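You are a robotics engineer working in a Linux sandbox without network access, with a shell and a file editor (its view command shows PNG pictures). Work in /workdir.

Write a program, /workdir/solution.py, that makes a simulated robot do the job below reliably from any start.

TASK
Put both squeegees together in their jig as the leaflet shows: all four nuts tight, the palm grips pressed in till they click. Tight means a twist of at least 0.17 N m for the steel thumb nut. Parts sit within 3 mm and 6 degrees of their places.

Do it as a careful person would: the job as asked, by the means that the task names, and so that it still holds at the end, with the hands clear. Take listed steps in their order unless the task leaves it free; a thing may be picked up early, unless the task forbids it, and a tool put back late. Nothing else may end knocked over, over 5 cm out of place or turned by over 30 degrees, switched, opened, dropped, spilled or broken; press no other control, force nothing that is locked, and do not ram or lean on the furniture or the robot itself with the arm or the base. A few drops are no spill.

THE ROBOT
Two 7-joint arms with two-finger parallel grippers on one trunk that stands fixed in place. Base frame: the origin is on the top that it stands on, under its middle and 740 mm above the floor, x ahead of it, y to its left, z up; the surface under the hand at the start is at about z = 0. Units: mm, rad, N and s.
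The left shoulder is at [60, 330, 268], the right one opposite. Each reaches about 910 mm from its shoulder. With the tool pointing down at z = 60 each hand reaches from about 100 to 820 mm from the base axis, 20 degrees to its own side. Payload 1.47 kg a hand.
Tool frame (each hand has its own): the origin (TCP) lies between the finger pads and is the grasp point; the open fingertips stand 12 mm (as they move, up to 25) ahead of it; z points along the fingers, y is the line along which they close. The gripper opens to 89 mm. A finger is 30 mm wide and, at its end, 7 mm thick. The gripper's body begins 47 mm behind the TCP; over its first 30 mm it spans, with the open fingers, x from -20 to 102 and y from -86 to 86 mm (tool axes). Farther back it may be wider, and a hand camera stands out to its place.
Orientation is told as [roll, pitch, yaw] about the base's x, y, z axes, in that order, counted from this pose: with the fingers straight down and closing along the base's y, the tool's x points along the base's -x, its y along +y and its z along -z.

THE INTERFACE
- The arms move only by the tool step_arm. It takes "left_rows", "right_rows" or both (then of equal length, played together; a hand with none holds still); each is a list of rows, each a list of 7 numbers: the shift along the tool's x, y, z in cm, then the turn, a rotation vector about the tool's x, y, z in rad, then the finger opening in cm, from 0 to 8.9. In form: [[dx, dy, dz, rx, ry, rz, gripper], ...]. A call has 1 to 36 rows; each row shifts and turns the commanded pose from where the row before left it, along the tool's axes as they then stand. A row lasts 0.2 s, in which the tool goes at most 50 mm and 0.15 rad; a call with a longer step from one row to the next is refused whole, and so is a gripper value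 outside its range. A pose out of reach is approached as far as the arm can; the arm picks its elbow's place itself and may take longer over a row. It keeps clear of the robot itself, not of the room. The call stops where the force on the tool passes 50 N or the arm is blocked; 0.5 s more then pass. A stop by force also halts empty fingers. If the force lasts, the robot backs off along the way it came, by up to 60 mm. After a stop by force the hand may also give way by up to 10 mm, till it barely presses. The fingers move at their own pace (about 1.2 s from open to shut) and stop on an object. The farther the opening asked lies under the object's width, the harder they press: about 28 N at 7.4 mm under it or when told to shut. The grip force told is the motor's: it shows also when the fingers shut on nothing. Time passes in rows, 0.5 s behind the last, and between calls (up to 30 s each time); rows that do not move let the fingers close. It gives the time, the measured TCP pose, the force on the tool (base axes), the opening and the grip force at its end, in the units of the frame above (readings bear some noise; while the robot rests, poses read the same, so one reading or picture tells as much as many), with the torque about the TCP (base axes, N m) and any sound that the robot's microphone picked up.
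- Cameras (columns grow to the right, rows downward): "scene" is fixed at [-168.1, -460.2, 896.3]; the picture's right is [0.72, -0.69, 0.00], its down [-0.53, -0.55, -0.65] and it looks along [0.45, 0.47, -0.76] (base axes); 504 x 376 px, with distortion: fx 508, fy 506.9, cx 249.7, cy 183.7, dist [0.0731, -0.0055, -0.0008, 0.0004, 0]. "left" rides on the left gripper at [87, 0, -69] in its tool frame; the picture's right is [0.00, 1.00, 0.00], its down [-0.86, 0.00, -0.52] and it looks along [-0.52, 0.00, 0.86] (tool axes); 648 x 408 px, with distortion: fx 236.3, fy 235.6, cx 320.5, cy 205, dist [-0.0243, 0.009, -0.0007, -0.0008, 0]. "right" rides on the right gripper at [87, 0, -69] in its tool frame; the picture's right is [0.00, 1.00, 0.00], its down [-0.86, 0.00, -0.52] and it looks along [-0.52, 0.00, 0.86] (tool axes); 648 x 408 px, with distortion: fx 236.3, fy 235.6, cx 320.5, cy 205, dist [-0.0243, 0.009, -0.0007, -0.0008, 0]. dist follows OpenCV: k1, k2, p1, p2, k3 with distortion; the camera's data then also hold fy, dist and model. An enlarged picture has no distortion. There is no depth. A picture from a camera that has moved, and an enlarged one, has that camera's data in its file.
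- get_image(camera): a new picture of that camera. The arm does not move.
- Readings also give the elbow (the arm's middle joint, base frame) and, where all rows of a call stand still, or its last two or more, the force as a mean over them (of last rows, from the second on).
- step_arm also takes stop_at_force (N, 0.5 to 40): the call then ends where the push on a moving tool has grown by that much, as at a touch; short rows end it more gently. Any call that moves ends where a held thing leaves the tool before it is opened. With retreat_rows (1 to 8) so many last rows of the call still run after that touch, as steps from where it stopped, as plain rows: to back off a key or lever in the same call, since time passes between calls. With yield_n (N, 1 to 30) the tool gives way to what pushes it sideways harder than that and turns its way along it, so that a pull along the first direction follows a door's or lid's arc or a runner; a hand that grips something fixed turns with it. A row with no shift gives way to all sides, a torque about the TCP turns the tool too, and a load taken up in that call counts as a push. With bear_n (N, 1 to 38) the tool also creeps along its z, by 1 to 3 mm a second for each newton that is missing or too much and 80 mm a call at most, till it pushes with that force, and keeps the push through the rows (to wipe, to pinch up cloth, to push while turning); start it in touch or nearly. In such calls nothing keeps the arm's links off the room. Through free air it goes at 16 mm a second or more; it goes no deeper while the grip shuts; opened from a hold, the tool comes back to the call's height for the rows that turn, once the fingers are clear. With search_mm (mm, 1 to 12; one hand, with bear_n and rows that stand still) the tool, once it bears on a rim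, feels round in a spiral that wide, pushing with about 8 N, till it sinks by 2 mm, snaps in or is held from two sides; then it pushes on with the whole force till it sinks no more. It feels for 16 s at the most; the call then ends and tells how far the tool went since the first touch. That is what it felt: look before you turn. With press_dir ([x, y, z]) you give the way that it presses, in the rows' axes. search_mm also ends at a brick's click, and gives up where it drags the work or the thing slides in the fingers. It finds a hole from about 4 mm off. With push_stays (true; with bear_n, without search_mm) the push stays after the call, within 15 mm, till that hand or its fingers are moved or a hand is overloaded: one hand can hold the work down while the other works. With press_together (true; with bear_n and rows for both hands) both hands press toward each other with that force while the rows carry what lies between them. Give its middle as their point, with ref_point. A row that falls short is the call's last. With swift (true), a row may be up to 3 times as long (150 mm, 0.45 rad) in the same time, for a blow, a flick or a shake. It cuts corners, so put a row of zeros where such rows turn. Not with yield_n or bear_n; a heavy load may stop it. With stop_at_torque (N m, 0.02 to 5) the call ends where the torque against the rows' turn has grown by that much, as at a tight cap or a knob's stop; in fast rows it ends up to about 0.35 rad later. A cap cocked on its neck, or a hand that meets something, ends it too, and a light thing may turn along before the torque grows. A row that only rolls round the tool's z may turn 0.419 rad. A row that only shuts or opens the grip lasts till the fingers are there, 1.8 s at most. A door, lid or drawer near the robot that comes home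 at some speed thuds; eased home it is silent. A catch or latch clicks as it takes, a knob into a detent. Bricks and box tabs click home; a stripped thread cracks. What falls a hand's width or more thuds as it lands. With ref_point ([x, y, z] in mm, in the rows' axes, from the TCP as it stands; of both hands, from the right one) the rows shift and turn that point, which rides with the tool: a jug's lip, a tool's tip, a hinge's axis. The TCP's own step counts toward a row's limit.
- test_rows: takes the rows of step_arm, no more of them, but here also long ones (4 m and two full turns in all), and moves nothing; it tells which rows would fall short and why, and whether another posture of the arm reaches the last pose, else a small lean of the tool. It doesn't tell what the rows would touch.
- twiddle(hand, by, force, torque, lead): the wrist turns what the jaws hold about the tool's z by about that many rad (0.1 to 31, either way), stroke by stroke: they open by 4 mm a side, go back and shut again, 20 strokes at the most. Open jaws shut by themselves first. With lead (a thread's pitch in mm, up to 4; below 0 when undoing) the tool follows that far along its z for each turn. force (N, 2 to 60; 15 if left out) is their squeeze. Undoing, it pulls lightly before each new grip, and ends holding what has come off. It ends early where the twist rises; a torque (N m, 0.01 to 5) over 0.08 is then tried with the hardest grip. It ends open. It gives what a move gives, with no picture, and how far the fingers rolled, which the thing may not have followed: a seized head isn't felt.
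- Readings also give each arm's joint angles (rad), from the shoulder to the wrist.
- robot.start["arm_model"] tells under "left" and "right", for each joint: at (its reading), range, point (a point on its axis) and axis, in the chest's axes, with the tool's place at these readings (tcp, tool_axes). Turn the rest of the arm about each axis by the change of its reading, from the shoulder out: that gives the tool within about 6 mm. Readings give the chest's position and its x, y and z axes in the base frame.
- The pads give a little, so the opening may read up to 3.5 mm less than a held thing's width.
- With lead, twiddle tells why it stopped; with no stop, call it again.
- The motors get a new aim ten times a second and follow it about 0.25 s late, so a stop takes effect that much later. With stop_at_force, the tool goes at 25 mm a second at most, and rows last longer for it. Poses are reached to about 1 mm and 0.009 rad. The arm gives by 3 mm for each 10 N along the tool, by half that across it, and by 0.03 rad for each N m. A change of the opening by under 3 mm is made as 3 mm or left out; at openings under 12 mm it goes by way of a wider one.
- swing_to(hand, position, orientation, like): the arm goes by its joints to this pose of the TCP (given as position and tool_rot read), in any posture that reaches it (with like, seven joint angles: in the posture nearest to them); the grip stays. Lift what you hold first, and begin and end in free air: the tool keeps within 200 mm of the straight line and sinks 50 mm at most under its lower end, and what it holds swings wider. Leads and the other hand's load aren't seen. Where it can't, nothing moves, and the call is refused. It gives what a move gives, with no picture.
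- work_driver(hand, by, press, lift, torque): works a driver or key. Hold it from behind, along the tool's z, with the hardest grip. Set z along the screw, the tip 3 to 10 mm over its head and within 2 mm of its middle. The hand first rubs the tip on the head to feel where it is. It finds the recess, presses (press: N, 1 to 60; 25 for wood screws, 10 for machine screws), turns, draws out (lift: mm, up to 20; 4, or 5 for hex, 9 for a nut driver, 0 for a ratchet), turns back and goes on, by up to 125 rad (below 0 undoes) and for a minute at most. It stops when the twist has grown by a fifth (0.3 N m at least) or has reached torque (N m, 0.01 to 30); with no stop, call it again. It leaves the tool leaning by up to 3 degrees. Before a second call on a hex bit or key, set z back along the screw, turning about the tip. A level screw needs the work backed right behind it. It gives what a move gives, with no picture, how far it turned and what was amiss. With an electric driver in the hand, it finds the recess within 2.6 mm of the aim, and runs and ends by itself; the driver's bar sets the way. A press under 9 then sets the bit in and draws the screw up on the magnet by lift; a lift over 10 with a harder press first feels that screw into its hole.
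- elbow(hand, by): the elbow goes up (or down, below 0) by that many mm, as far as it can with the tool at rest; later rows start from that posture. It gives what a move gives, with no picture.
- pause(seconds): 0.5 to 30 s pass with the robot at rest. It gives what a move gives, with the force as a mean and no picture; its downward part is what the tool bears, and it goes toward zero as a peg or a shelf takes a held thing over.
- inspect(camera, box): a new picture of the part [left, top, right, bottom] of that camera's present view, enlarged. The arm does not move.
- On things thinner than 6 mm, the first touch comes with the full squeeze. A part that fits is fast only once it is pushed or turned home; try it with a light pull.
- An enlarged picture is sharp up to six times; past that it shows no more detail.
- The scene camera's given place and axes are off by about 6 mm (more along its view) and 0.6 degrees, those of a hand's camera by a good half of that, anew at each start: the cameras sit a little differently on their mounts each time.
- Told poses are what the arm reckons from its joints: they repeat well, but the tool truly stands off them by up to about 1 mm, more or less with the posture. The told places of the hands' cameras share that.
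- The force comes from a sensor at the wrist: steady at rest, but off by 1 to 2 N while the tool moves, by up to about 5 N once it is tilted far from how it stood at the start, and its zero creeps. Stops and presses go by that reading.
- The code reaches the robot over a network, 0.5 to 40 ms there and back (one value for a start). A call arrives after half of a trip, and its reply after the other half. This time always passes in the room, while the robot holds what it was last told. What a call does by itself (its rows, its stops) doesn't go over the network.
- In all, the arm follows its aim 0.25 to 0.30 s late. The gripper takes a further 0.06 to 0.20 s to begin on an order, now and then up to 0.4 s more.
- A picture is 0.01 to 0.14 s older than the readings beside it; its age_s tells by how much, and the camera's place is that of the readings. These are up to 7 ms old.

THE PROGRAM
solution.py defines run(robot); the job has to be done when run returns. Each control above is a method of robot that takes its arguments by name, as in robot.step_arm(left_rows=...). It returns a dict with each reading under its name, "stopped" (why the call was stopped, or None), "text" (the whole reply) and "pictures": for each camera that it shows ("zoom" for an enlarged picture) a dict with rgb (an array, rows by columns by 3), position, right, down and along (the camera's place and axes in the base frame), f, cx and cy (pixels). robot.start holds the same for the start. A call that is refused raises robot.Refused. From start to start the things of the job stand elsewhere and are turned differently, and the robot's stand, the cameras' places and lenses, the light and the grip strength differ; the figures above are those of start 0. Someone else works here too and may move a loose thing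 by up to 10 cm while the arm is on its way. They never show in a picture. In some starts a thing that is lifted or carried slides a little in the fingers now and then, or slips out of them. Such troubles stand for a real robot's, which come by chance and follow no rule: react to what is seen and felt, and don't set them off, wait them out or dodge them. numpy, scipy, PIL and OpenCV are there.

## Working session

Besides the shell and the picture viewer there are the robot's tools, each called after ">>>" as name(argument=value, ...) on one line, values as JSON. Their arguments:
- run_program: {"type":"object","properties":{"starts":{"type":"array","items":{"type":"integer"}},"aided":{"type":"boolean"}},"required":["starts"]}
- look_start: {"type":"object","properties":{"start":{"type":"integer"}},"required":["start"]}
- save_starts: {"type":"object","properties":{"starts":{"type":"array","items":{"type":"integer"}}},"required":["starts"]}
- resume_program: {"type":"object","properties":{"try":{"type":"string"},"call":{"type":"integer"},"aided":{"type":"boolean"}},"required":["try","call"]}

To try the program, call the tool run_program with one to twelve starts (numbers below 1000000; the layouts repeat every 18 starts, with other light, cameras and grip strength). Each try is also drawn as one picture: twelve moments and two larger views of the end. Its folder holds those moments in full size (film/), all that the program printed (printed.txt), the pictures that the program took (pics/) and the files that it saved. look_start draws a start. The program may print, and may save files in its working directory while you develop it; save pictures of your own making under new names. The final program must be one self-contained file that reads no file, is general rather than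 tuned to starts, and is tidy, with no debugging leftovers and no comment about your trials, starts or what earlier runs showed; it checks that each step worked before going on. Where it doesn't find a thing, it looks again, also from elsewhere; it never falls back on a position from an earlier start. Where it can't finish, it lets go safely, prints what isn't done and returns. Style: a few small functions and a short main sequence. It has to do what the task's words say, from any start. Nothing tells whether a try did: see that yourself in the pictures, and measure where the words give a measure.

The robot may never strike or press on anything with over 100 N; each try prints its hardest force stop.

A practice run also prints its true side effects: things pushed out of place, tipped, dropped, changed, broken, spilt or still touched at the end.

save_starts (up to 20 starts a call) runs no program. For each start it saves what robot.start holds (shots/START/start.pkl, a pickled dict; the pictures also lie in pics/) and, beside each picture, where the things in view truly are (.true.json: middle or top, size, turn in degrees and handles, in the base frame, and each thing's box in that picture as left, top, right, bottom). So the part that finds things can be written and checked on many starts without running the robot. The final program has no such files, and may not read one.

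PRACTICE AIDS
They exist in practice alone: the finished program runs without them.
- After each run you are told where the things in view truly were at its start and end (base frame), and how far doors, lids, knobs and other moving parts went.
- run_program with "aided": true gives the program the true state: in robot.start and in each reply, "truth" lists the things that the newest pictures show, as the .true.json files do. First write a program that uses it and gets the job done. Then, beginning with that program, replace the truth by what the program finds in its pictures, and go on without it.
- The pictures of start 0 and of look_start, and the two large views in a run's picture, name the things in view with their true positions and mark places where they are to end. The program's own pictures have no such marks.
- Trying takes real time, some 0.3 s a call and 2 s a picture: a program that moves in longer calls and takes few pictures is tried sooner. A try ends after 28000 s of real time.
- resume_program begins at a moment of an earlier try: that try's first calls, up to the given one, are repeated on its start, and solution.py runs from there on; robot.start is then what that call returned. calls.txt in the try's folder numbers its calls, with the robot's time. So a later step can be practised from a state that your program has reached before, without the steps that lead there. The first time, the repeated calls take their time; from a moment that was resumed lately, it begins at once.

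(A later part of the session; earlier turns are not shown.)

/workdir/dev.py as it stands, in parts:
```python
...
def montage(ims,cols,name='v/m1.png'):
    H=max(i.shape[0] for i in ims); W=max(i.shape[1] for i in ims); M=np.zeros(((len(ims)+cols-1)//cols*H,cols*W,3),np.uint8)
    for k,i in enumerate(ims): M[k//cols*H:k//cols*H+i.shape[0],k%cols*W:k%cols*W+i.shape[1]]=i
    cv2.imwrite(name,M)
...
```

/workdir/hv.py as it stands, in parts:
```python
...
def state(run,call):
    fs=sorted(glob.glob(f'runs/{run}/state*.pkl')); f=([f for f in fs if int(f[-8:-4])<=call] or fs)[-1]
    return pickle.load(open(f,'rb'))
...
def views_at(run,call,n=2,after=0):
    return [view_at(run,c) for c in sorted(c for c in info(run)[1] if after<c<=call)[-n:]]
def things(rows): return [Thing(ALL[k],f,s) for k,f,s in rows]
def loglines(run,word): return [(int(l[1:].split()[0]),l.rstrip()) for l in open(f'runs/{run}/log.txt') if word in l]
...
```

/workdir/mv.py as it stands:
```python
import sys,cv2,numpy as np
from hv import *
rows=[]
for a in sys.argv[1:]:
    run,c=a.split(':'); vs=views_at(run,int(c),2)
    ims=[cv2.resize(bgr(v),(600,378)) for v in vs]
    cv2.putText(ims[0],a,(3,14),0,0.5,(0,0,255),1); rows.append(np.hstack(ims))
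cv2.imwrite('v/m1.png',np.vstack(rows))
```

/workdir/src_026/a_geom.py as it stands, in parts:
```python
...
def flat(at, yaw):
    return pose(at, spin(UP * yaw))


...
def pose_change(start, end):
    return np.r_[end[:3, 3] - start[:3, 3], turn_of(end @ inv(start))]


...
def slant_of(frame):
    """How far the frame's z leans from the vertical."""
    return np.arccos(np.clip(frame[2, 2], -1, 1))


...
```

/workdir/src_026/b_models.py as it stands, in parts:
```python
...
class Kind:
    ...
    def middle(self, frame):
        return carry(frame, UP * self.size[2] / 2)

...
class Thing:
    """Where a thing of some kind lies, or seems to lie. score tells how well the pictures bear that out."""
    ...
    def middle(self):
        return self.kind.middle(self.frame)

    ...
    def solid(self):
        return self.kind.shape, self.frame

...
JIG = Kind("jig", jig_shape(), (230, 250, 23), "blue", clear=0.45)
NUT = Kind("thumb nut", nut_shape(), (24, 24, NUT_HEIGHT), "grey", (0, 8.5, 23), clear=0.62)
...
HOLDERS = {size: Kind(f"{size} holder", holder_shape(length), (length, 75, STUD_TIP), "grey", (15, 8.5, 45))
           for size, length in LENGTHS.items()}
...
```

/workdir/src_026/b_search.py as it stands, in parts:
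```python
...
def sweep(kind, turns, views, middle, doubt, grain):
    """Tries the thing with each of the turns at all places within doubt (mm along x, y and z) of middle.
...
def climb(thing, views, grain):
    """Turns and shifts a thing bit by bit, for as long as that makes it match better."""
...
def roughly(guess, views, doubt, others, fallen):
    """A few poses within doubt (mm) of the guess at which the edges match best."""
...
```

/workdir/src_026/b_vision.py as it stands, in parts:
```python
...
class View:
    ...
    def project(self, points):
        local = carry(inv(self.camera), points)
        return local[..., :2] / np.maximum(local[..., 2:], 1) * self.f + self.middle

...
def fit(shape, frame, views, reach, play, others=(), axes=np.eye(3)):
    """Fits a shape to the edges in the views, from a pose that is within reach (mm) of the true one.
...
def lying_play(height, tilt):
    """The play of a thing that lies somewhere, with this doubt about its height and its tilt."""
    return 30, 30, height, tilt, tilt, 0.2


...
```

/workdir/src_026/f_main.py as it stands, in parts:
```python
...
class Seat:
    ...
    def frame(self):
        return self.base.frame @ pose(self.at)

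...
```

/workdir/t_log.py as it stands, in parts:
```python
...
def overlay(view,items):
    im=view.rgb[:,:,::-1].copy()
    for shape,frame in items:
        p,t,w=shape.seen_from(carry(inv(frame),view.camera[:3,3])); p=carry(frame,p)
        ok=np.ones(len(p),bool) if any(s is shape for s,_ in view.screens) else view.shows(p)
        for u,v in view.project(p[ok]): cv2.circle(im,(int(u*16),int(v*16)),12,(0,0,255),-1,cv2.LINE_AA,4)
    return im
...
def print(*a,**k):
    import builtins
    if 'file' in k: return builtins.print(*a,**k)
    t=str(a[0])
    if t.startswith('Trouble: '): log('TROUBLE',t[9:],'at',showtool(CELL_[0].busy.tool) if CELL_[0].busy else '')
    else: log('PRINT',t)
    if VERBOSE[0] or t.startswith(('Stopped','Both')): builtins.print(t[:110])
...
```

>>> run_program(starts=[13], aided=true)

```text
start 13: the program ran to its end; ended at 91 s after 251 calls; force stops 0; side effects: none; picture: runs/028_start13/film.png
truly, at the start (base frame, mm): squeegee jig middle [370.0, -20.0, 12.0], turned -90.0 degrees; long squeegee holder middle [541.0, 345.0, 25.0], turned 149.0 degrees; green squeegee rubber middle [389.0, -315.0, 20.0], turned -90.0 degrees; long clamp strip middle [314.0, 275.0, 19.0], turned -90.0 degrees; short squeegee holder middle [538.0, -369.0, 25.0], turned 126.0 degrees; orange squeegee rubber middle [389.0, 275.0, 20.0], turned -90.0 degrees; short clamp strip middle [314.0, -315.0, 19.0], turned -90.0 degrees; steel thumb nut middle [137.0, 387.0, 9.0], turned -105.0 degrees; steel thumb nut middle [271.0, 280.0, 17.0], turned -4.0 degrees; palm grip middle [227.0, 151.0, 16.0], turned -76.0 degrees; steel thumb nut middle [250.0, -360.0, 17.0], turned -90.0 degrees; steel thumb nut middle [128.0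, -401.0, 9.0], turned -91.0 degrees; palm grip middle [250.0, -245.0, 16.0], turned -90.0 degrees; squeegees parts board middle [380.0, -315.0, 8.0], turned -90.0 degrees; squeegees parts board middle [380.0, 275.0, 8.0], turned -90.0 degrees; leaflet middle [659.0, -29.0, 133.0], turned -90.0 degrees
truly, at the end (base frame, mm): squeegee jig middle [370.0, -20.0, 12.0], turned -90.0 degrees; long squeegee holder middle [541.0, 345.0, 25.0], turned 149.0 degrees; green squeegee rubber middle [389.0, -315.0, 20.0], turned -90.0 degrees; long clamp strip middle [314.0, 275.0, 19.0], turned -90.0 degrees; short squeegee holder middle [538.0, -369.0, 25.0], turned 126.0 degrees; orange squeegee rubber middle [389.0, 275.0, 20.0], turned -90.0 degrees; short clamp strip middle [314.0, -315.0, 19.0], turned -90.0 degrees; steel thumb nut middle [137.0, 387.0, 9.0], turned -105.0 degrees; steel thumb nut middle [271.0, 280.0, 17.0], turned -4.0 degrees; palm grip middle [227.0, 151.0, 16.0], turned -76.0 degrees; steel thumb nut middle [250.0, -360.0, 17.0], turned -90.0 degrees; steel thumb nut middle [128.0, -401.0, 9.0], turned -91.0 degrees; palm grip middle [250.0, -245.0, 16.0], turned -90.0 degrees; squeegees parts board middle [380.0, 275.0, 8.0], turned -90.0 degrees; squeegees parts board middle [380.0, -315.0, 8.0], turned -90.0 degrees
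```

```bash
cd /workdir && cat runs/028_start13/near.txt
```

```text
[-0.171, -0.731, -0.59, 2.244, -0.38, 1.536, -0.623] [-106.1, 331.1, 514.9]
-1.57 front 30 [(33, 'none'), (70, 'none'), (110, '244?'), (200, '204A')]
-1.57 knuckle the right arm finds no clear way
-1.57 camera 30 [(33, 'none'), (70, 'none'), (110, '179A'), (200, '251A')]
-0.8 front 30 [(33, '148A'), (70, '148A'), (110, '148A'), (200, '163A')]
-0.8 knuckle 30 [(33, '144A'), (70, '148A'), (110, '154A'), (200, '166A')]
-0.8 knuckle 89 [(33, '160B'), (70, '154B'), (110, '154A'), (200, '188A')]
-0.8 camera 30 [(33, '176B'), (70, '176B'), (110, '172A'), (200, '207A')]
0 front the right arm finds no clear way
0 knuckle the right arm finds no clear way
0 camera the right arm finds no clear way
```

View /workdir/runs/026_start547/film.png

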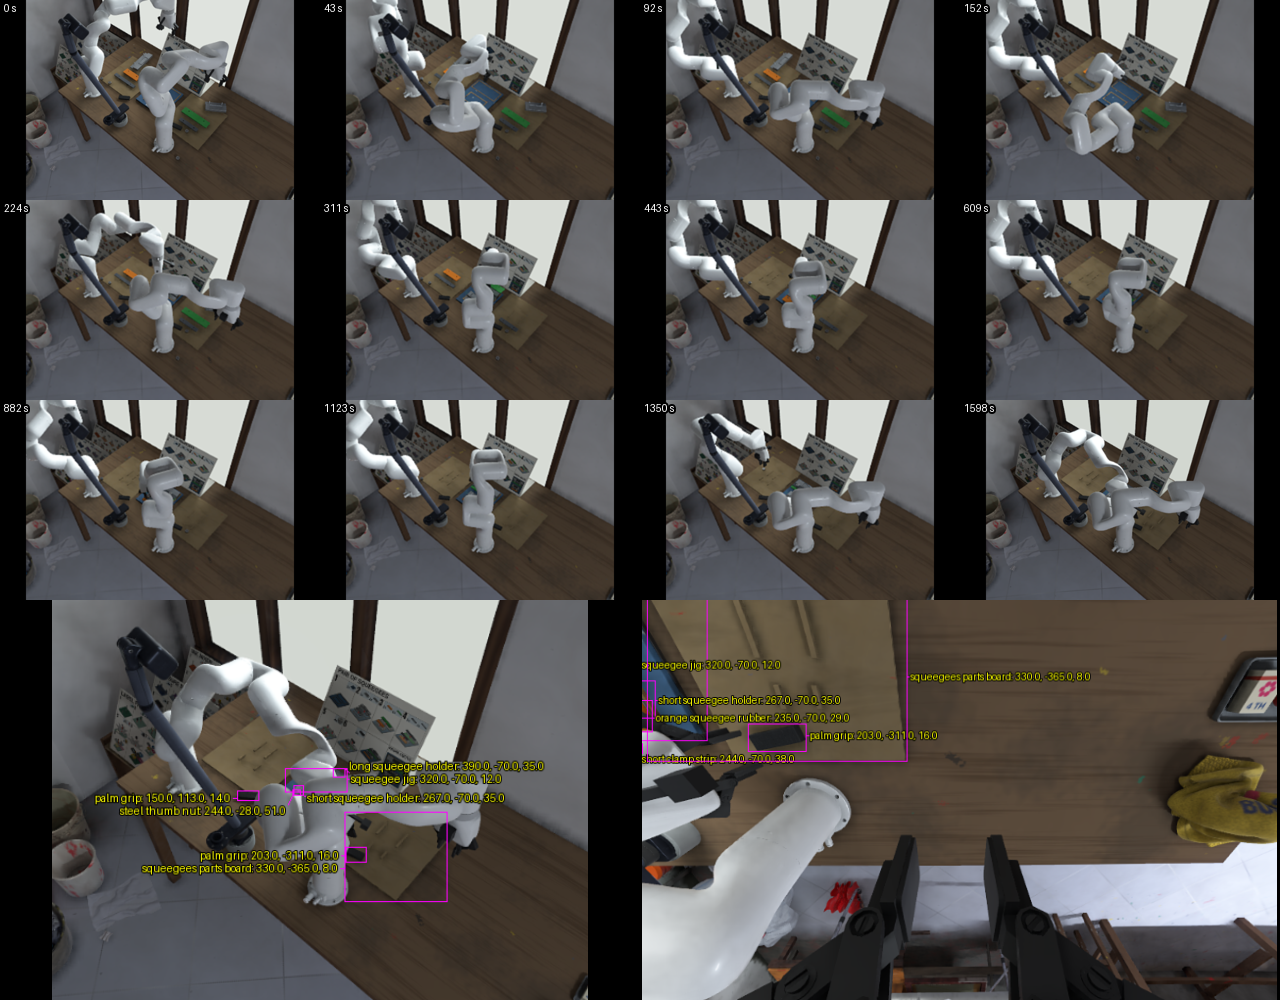

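```bash
cd /workdir && grep -h "~ elbow" runs/026_start547/log.txt | cut -c1-150; sed -n '785,795p' runs/026_start547/calls.txt | cut -c1-200
```

```text
[53 83s]      ~ elbow {'hand': 'left', 'by': 100} [0.827, -0.269, 0.056, 2.616] [39.9, 347.9, 564.1]
[62 99s]      ~ elbow {'hand': 'right', 'by': 100} [-0.461, -0.52, 0.429, 2.752] [-24.0, -264.1, 546.2]
[66 104s]      ~ elbow {'hand': 'right', 'by': 100} [0.204, -0.372, 0.262, 2.663] [-0.9, -329.1, 559.1]
[76 116s]      ~ elbow {'hand': 'right', 'by': 100} [0.091, -0.476, -0.771, 2.691] [-37.0, -375.9, 546.1]
[188 277s]      ~ elbow {'hand': 'right', 'by': 100} [1.059, -0.476, 0.007, 2.73] [17.1, -406.0, 552.0]
[201 291s]      ~ elbow {'hand': 'right', 'by': 100} [0.36, -0.442, -0.557, 2.876] [-9.8, -386.0, 551.8]
[250 360s]      ~ elbow {'hand': 'left', 'by': 100} [1.696, -1.337, -1.332, 2.709] [145.9, 602.9, 348.0]
[263 377s]      ~ elbow {'hand': 'left', 'by': 100} [2.752, -0.532, -1.471, 2.44] [213.0, 335.8, 523.0]
[283 406s]      ~ elbow {'hand': 'left', 'by': 100} [2.066, -0.337, -0.838, 2.525] [125.0, 368.0, 556.0]
[346 490s]      ~ elbow {'hand': 'right', 'by': -90} [0.564, -1.103, -0.951, 3.046] [-127.0, -498.1, 426.9]
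[356 507s]      ~ elbow {'hand': 'right', 'by': 100} [1.108, -0.51, -0.042, 2.894] [18.9, -418.0, 549.1]
[386 549s]      ~ elbow {'hand': 'right', 'by': 100} [-1.129, -0.475, -0.45, 2.744] [-0.0, -257.0, 549.9]
[468 807s]      ~ elbow {'hand': 'left', 'by': 100} [0.881, -0.567, -0.723, 2.738] [7.9, 447.9, 536.0]
[538 871s]      ~ elbow {'hand': 'right', 'by': 100} [0.712, -0.288, 0.489, 2.69] [13.9, -337.1, 561.9]
[638 1309s]      ~ elbow {'hand': 'left', 'by': 100} [-0.384, -0.49, -0.148, 2.793] [-28.0, 303.0, 550.9]
785 1576.4 s test_rows
786 1576.4 s test_rows
787 1583.0 s step_arm
788 1584.0 s step_arm
789 1584.0 s inspect
790 1585.4 s step_arm
791 1586.8 s step_arm
792 1588.1 s step_arm
793 1591.9 s step_arm
794 1592.8 s step_arm
795 1592.9 s test_rows
```

```bash
cd /workdir && python mv.py 026_start542:249 026_start542:278 026_start542:311
```

```text
(no output)
```

View /workdir/v/m1.png

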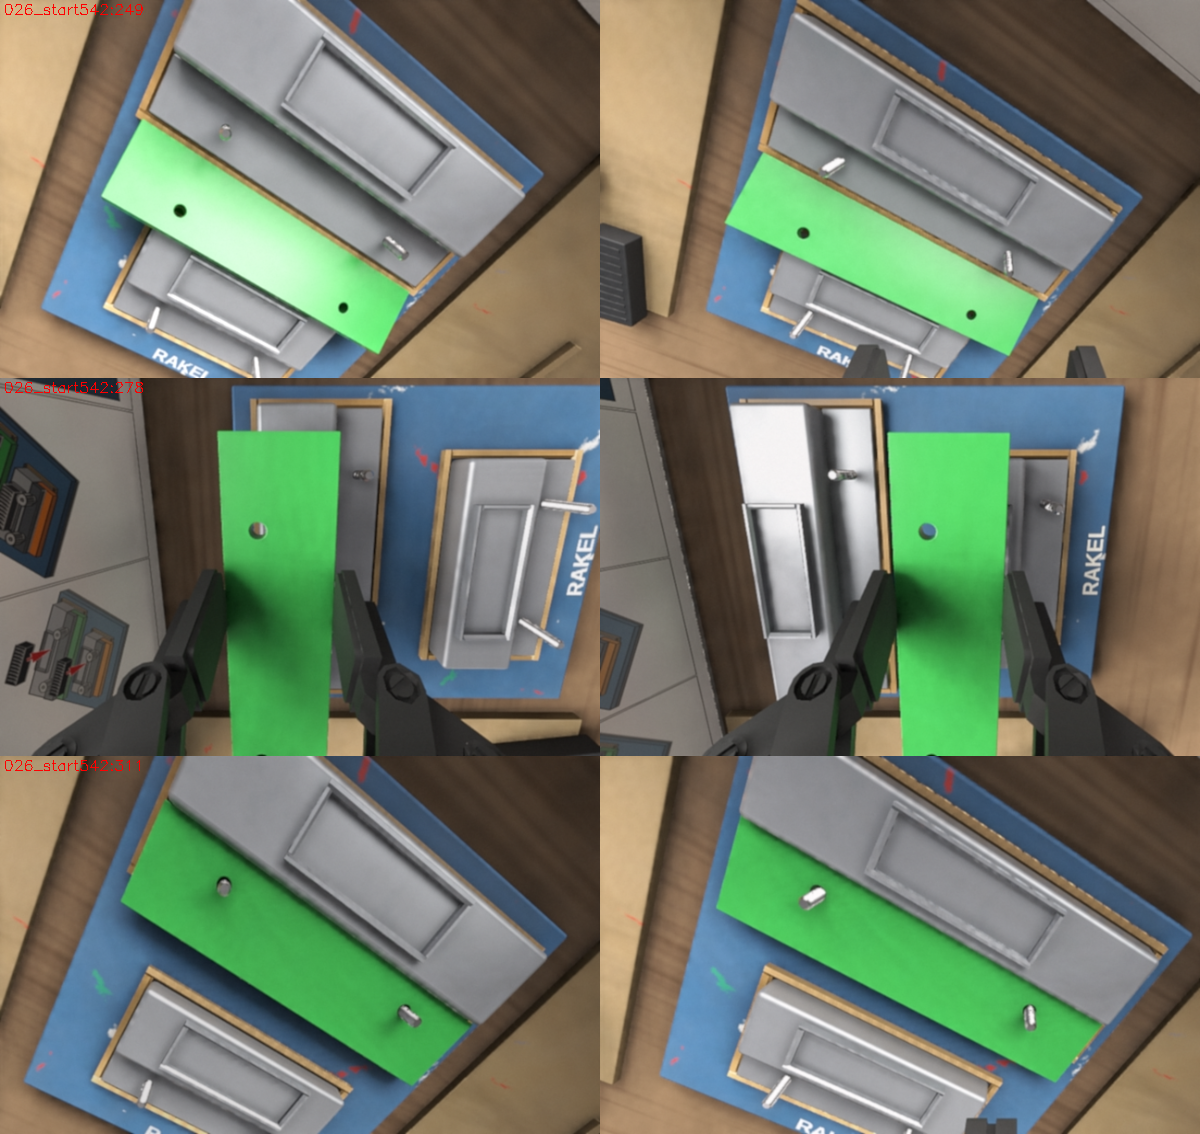

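```bash
cd /workdir && cat > s1.py <<'E'
import os,sys; os.environ['OMP_NUM_THREADS']='1'
from hv import *
for run in sorted(d[5:] for d in glob.glob('runs/026_*')):
    for c,line in loglines(run,'  sight '):
        st=state(run,c); A=things(st['assembly']); vs=views_at(run,c)
        load=vs[-1].load
        cand=[t for t in A if t.kind in ([JIG] if load.kind in HOLDERS.values() else HOLDERS.values())]
        best=None
        for base in cand:
            if not load.kind.small and base.kind is not JIG and base.kind.size[0]!=load.kind.size[0]: continue
            d=np.linalg.norm(((vs[0].tool+vs[1].tool)[:2,3]/2-base.middle()[:2]))
            if best is None or d<best[0]: best=d,base
        base=best[1]; others=[t.solid() for t in A if t is not base]
        n=fit(base.kind.shape,base.frame,vs,1.5,lying_play(0.5,0.001),others); w=fit(base.kind.shape,base.frame,vs,4,lying_play(0.5,0.001),others)
        dn,dw=pose_change(base.frame,n[0]),pose_change(base.frame,w[0])
        if np.abs(dn-dw)[:2].max()>0.25 or np.abs(dw[:2]).max()>1.6 or w[1]<0.56: print(run,c,load.kind.name[:10],'narrow',dn[:2].round(1),np.degrees(dn[5]).round(1),round(n[1],2),'wide',dw[:2].round(1),np.degrees(dw[5]).round(1),round(w[1],2),flush=True)
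E
time python s1.py
```

```text
026_start541 301 orange rub narrow [-0.7 -0.4] 0.2 0.66 wide [-1.2 -1.3] -0.6 0.68
026_start541 403 short clam narrow [ 1. -0.] 0.5 0.71 wide [1.  0.4] 0.8 0.71
026_start542 278 green rubb narrow [-0.6 -0.2] -0.1 0.65 wide [-2.8  0.2] 1.1 0.55Traceback (most recent call last):
  File "/workdir/s1.py", line 6, in <module>
    load=vs[-1].load
         ^^^^^^^^^^^
AttributeError: 'View' object has no attribute 'load'

real	0m5.742s
user	0m5.432s
sys	0m0.104s
```

```bash
cd /workdir && sed -i 's/        load=vs\[-1\].load/        vs=[v for v in vs if hasattr(v,"load")]\n        if len(vs)<2: continue\n        load=vs[-1].load/' s1.py && time python s1.py 2>&1 | tail -50
```

```text
026_start541 301 orange rub narrow [-0.7 -0.4] 0.2 0.66 wide [-1.2 -1.3] -0.6 0.68
026_start541 403 short clam narrow [ 1. -0.] 0.5 0.71 wide [1.  0.4] 0.8 0.71
026_start542 278 green rubb narrow [-0.6 -0.2] -0.1 0.65 wide [-2.8  0.2] 1.1 0.55
026_start547 264 orange rub narrow [0.7 1. ] 0.0 0.74 wide [0.7 1.5] 0.0 0.75
026_start548 459 thumb nut narrow [0.8 0.4] 0.5 0.66 wide [1.2 0.4] -0.0 0.69
026_start548 718 thumb nut narrow [ 0.1 -0. ] -0.5 0.69 wide [-1.5  0.6] 0.5 0.67
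026_start553 268 orange rub narrow [-0.  -1.1] 0.3 0.55 wide [ 0.6 -1.1] -0.2 0.61
026_start553 1315 thumb nut narrow [-0.3  1.6] 0.0 0.82 wide [-0.3  1.6] 0.0 0.82
026_start553 1361 thumb nut narrow [ 0.6 -1.7] -0.3 0.76 wide [ 0.6 -2.1] -0.3 0.76
026_start554 138 long holde narrow [1.8 0.5] -0.4 0.65 wide [1.8 0.5] -0.4 0.65
026_start554 184 short hold narrow [-1.7 -0.4] 0.3 0.64 wide [-1.8 -0.4] 0.3 0.63
026_start554 303 orange rub narrow [0.8 0.6] 0.0 0.69 wide [1.1 0.5] -0.5 0.75
026_start554 346 long clamp narrow [ 1.7 -0.5] -0.1 0.74 wide [ 1.7 -0.5] -0.2 0.74
026_start554 911 palm grip narrow [-1.6 -0.7] -0.4 0.76 wide [-1.6 -0.7] -0.3 0.76
026_start556 884 palm grip narrow [ 0.  -0.8] -0.1 0.78 wide [ 0.3 -1. ] -0.0 0.76
026_start557 143 long holde narrow [2.  1.2] -0.1 0.57 wide [3.2 1.5] 0.2 0.58
026_start557 185 short hold narrow [-1.3 -0.8] -0.2 0.6 wide [-2.7 -1. ] -0.2 0.63
026_start557 634 palm grip narrow [0.8 0.8] -0.1 0.75 wide [-1.5  0.8] -0.2 0.73
real	0m36.877s
user	0m35.401s
sys	0m0.496s
```

```bash
cd /workdir && cat > n2.py <<'E'
import os; os.environ['OMP_NUM_THREADS']='1'
from hv import *
import time
def tell(t): return f"{t.middle().round(1)} slant {np.degrees(slant_of(t.frame)):.0f} az {np.degrees(np.arctan2(t.frame[1,2],t.frame[0,2])):.0f} sc {t.score:.2f}"
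ims=[]
for run,c,at,sc,fallen in [('026_start541',804,[338,442,16],0.91,False),('026_start541',949,[336,442,16],0.97,False),('026_start541',1036,[338,442,16],0.93,True),('026_start548',596,[338,310,17],2,True),('026_start548',618,[324,266,21],1.9,True)]:
    vs=views_at(run,c); others=[t.solid() for t in things(state(run,c)['assembly'])]
    g=Thing(NUT,flat(np.array(at)-[0,0,9],0),sc)
    print(c); best=None
    for r in roughly(g,vs,22,others,fallen):
        t0=time.time(); r2=climb(r,vs,0.5); frame,share=fit(NUT.shape,r2.frame,vs,1.5,lying_play(3,0.1),others)
        score=sweep(NUT,[frame[:3,:3]],vs,NUT.middle(frame),(0,0,0),0.5)[0].score+share/2
        t=Thing(NUT,frame,score); print('   ',tell(r),'|',tell(r2),'|',tell(t),round(time.time()-t0,1))
        if best is None or score>best.score: best=t
    for v in vs:
        u,w=v.project(best.middle()).astype(int); im=overlay(v,[best.solid()],3); u=np.clip(u*3,150,im.shape[1]-150); w=np.clip(w*3,150,im.shape[0]-150); ims.append(im[w-150:w+150,u-150:u+150])
montage(ims,4)
E
python n2.py; sed -n '/\[590 /,/\[680 /p' runs/026_start548/log.txt | cut -c1-200 | head -30
```

```text
804
    [339.2 444.   19.8] slant 0 az 0 sc 0.27 | [339.2 444.   19.8] slant 0 az 0 sc 0.31 | [339.2 444.1  20.2] slant 2 az 45 sc 0.59 0.2
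    [340.  444.8  22.2] slant 180 az 0 sc 0.27 | [336.2 441.8  22.2] slant 152 az -142 sc 0.45 | [336.2 441.8  21.6] slant 152 az -143 sc 0.80 0.5
    [339.2 443.2  26. ] slant 90 az 165 sc 0.19 | [337.8 441.   21. ] slant 90 az 165 sc 0.20 | [338.  441.3  21.2] slant 89 az 164 sc 0.48 0.2
    [337.  441.   24.8] slant 63 az -105 sc 0.18 | [337.  441.   24.8] slant 63 az -105 sc 0.20 | [336.9 441.1  24.6] slant 64 az -106 sc 0.47 0.2
949
    [340.2 444.8  22.2] slant 180 az 0 sc 0.28 | [336.5 442.5  22.2] slant 152 az -142 sc 0.46 | [336.4 442.4  22.2] slant 152 az -146 sc 0.81 0.4
    [339.5 444.8  21. ] slant 0 az 0 sc 0.25 | [336.5 445.5  22.2] slant 22 az -14 sc 0.33 | [336.3 445.3  21.5] slant 22 az -10 sc 0.61 0.3
    [339.5 443.2  24.8] slant 90 az 165 sc 0.20 | [339.5 443.2  24.8] slant 90 az 165 sc 0.22 | [339.  443.2  23.8] slant 89 az 165 sc 0.46 0.2
    [339.5 443.2  23.5] slant 90 az -15 sc 0.17 | [339.5 444.   26. ] slant 90 az -15 sc 0.20 | [339.1 443.7  25.5] slant 91 az -15 sc 0.44 0.3
1036
    [339.2 444.   20.5] slant 0 az 0 sc 0.25 | [339.2 442.5  20.5] slant 12 az 86 sc 0.33 | [339.  442.4  20.4] slant 13 az 78 sc 0.61 0.3
    [339.2 444.8  20.5] slant 180 az 0 sc 0.23 | [336.2 441.8  21.8] slant 152 az -142 sc 0.41 | [335.9 441.9  21.3] slant 151 az -145 sc 0.78 0.4
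    [339.2 442.5  23. ] slant 90 az 165 sc 0.18 | [339.2 443.2  25.5] slant 90 az 165 sc 0.20 | [339.  443.2  24.9] slant 90 az 164 sc 0.45 0.2
    [341.5 447.8  27.2] slant 0 az 0 sc 0.18 | [336.2 445.5  21. ] slant 22 az -20 sc 0.34 | [336.1 445.2  20.5] slant 22 az -15 sc 0.63 0.4
596
    [334.  331.5  61.5] slant 63 az 90 sc 0.17 | [333.2 328.5  66.5] slant 53 az 89 sc 0.12 | [332.8 328.1  66.4] slant 58 az 90 sc 0.39 0.2
    [322.8 331.5  71.5] slant 63 az 180 sc 0.16 | [322.  330.   72.8] slant 52 az 173 sc 0.17 | [321.2 329.8  72.6] slant 52 az 173 sc 0.15 0.3
    [359.5 288.   55.2] slant 63 az -90 sc 0.10 | [363.2 287.2  47.8] slant 53 az -98 sc 0.09 | [363.4 287.   47.9] slant 53 az -99 sc 0.24 0.3
    [343.  288.   67.8] slant 90 az 90 sc 0.10 | [344.5 288.8  71.5] slant 90 az 84 sc 0.11 | [344.5 288.3  71. ] slant 90 az 84 sc 0.29 0.2
618
    [332.  253.   32.2] slant 90 az 90 sc 0.16 | [334.2 253.   37.2] slant 79 az 90 sc 0.18 | [334.7 253.1  38.2] slant 77 az 90 sc 0.43 0.2
    [328.2 253.   25.5] slant 90 az 90 sc 0.16 | [327.5 252.2  25.5] slant 100 az 90 sc 0.19 | [327.9 252.2  26.8] slant 100 az 87 sc 0.34 0.2
    [325.2 253.8  25.5] slant 90 az 105 sc 0.14 | [327.5 252.2  25.5] slant 101 az 93 sc 0.21 | [327.3 252.5  25.5] slant 101 az 93 sc 0.46 0.4
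    [327.5 253.   34.8] slant 90 az -90 sc 0.14 | [329.8 255.3  29.8] slant 100 az -90 sc 0.18 | [330.  255.1  29.4] slant 103 az -90 sc 0.45 0.2
[590 906s]      ~ step_arm {} | stopped in row 14 (left hand): the held thing left the tool
[590 906s] TROUBLE the thumb nut slipped out of the fingers at [340.5 310.3 106.6] y179.4 lean[-0.2 28.6]
[591 908s] FIND thumb nut
[596 912s] examine thumb nut [338. 310.  17.] 2.0 left -> None
[606 947s] examine thumb nut [324. 266.  19.] 1.9 left -> [323.9 275.3  21.3] y-89.6 lean[90.   0.6] sc 0.72 
[608 947s]  plan left open 37 cost 4.8+0.4+0.0 from [324.  256.   41.1] y90.4 lean[20.1  0.1] to [ 330.1 -267.3   41.8] y120.0 lean[-42.2 -24.4] ASIDE calls 2
[612 956s]   last look 0.15
[612 956s] TROUBLE the thumb nut is no longer where it was at [323.5 255.8  85.7] y90.6 lean[19.9  0.4]
[613 957s] FIND thumb nut
[618 963s] examine thumb nut [324. 266.  21.] 1.9 left -> None
[628 1003s] examine thumb nut [259. 326.  20.] 1.9 left -> [251.2 334.2  18.3] y-48.0 lean[66.9 60.2] sc 0.68 
[630 1003s]  plan left open 37 cost 4.8+3.5+0.0 from [264.1 319.9  38.1] y132.0 lean[14.9 13.4] to [ 330.1 -267.3   41.8] y120.0 lean[-42.2 -24.4] ASIDE calls 2
[633 1010s]   last look [-0.   0.2 -0.8]r[-0.3 -0.  -0. ] sc 0.84
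[637 1018s]   picked: w 22.8 hold off [-0.6  0.3  0.1]r[-0.1 -0.2  0.2]
[641 1027s]    lowered True over goal 13.4 part vs seat [192.8 137.6 -32.4]r[-12.4  18.8  65.7]
[643 1030s] FIND thumb nut
[650 1042s] examine thumb nut [ 337. -280.   19.] 2.0 right -> [ 336.2 -277.2    8. ] y14.9 sc 0.86 
[652 1042s]  plan right open 37 cost 0.0+0.1+0.0 from [ 336.2 -277.2   41.6] y-165.1 to [218.4  -9.2  85.5] y-126.3 seat calls 2
[656 1047s]   last look [-0.2 -0.1  0. ]r[ 0.  0. -0.] sc 0.84
[660 1055s]   picked: w 23.7 hold off [ 0.1  0.2 -0.4]r[ 0.2  0.  -0.1]
[667 1061s]   sight [ 0.1 -0.9  0.1]r[ 0.   0.  -0.2] sc 0.69 load sc 0.84
[675 1071s]    lowered True over goal 9.0 part vs seat [0.2 0.2 6. ]r[-0.2  0.1 -0.2]
[682 1141s]      ~ twiddle {'by': 31} | fingers rolled: 19.024 / strokes: 7
[682 1141s]    twisted [-0.3 -0.6 -4.5] [218.8  -9.7  77.6]
[683 1201s]      ~ twiddle {'by': 31} | fingers rolled: 15.708 / strokes: 6
[683 1201s]    twisted [-0.4 -0.1 -1.8] [218.4  -9.8  75.8]
[684 1234s]      ~ twiddle {'by': 31} | fingers rolled: 3.194 / strokes: 4 / stopped: TORQUE
[684 1234s]    twisted [ 1.   0.1 -0.4] [219.4  -9.7  75.4]
[685 1245s]      ~ twiddle {'by': 3} | fingers rolled: 0.017 / strokes: 2 / stopped: TORQUE
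[685 1245s]    twisted [ 0.4  0.1 -0.2] [219.8  -9.6  75.2]
```

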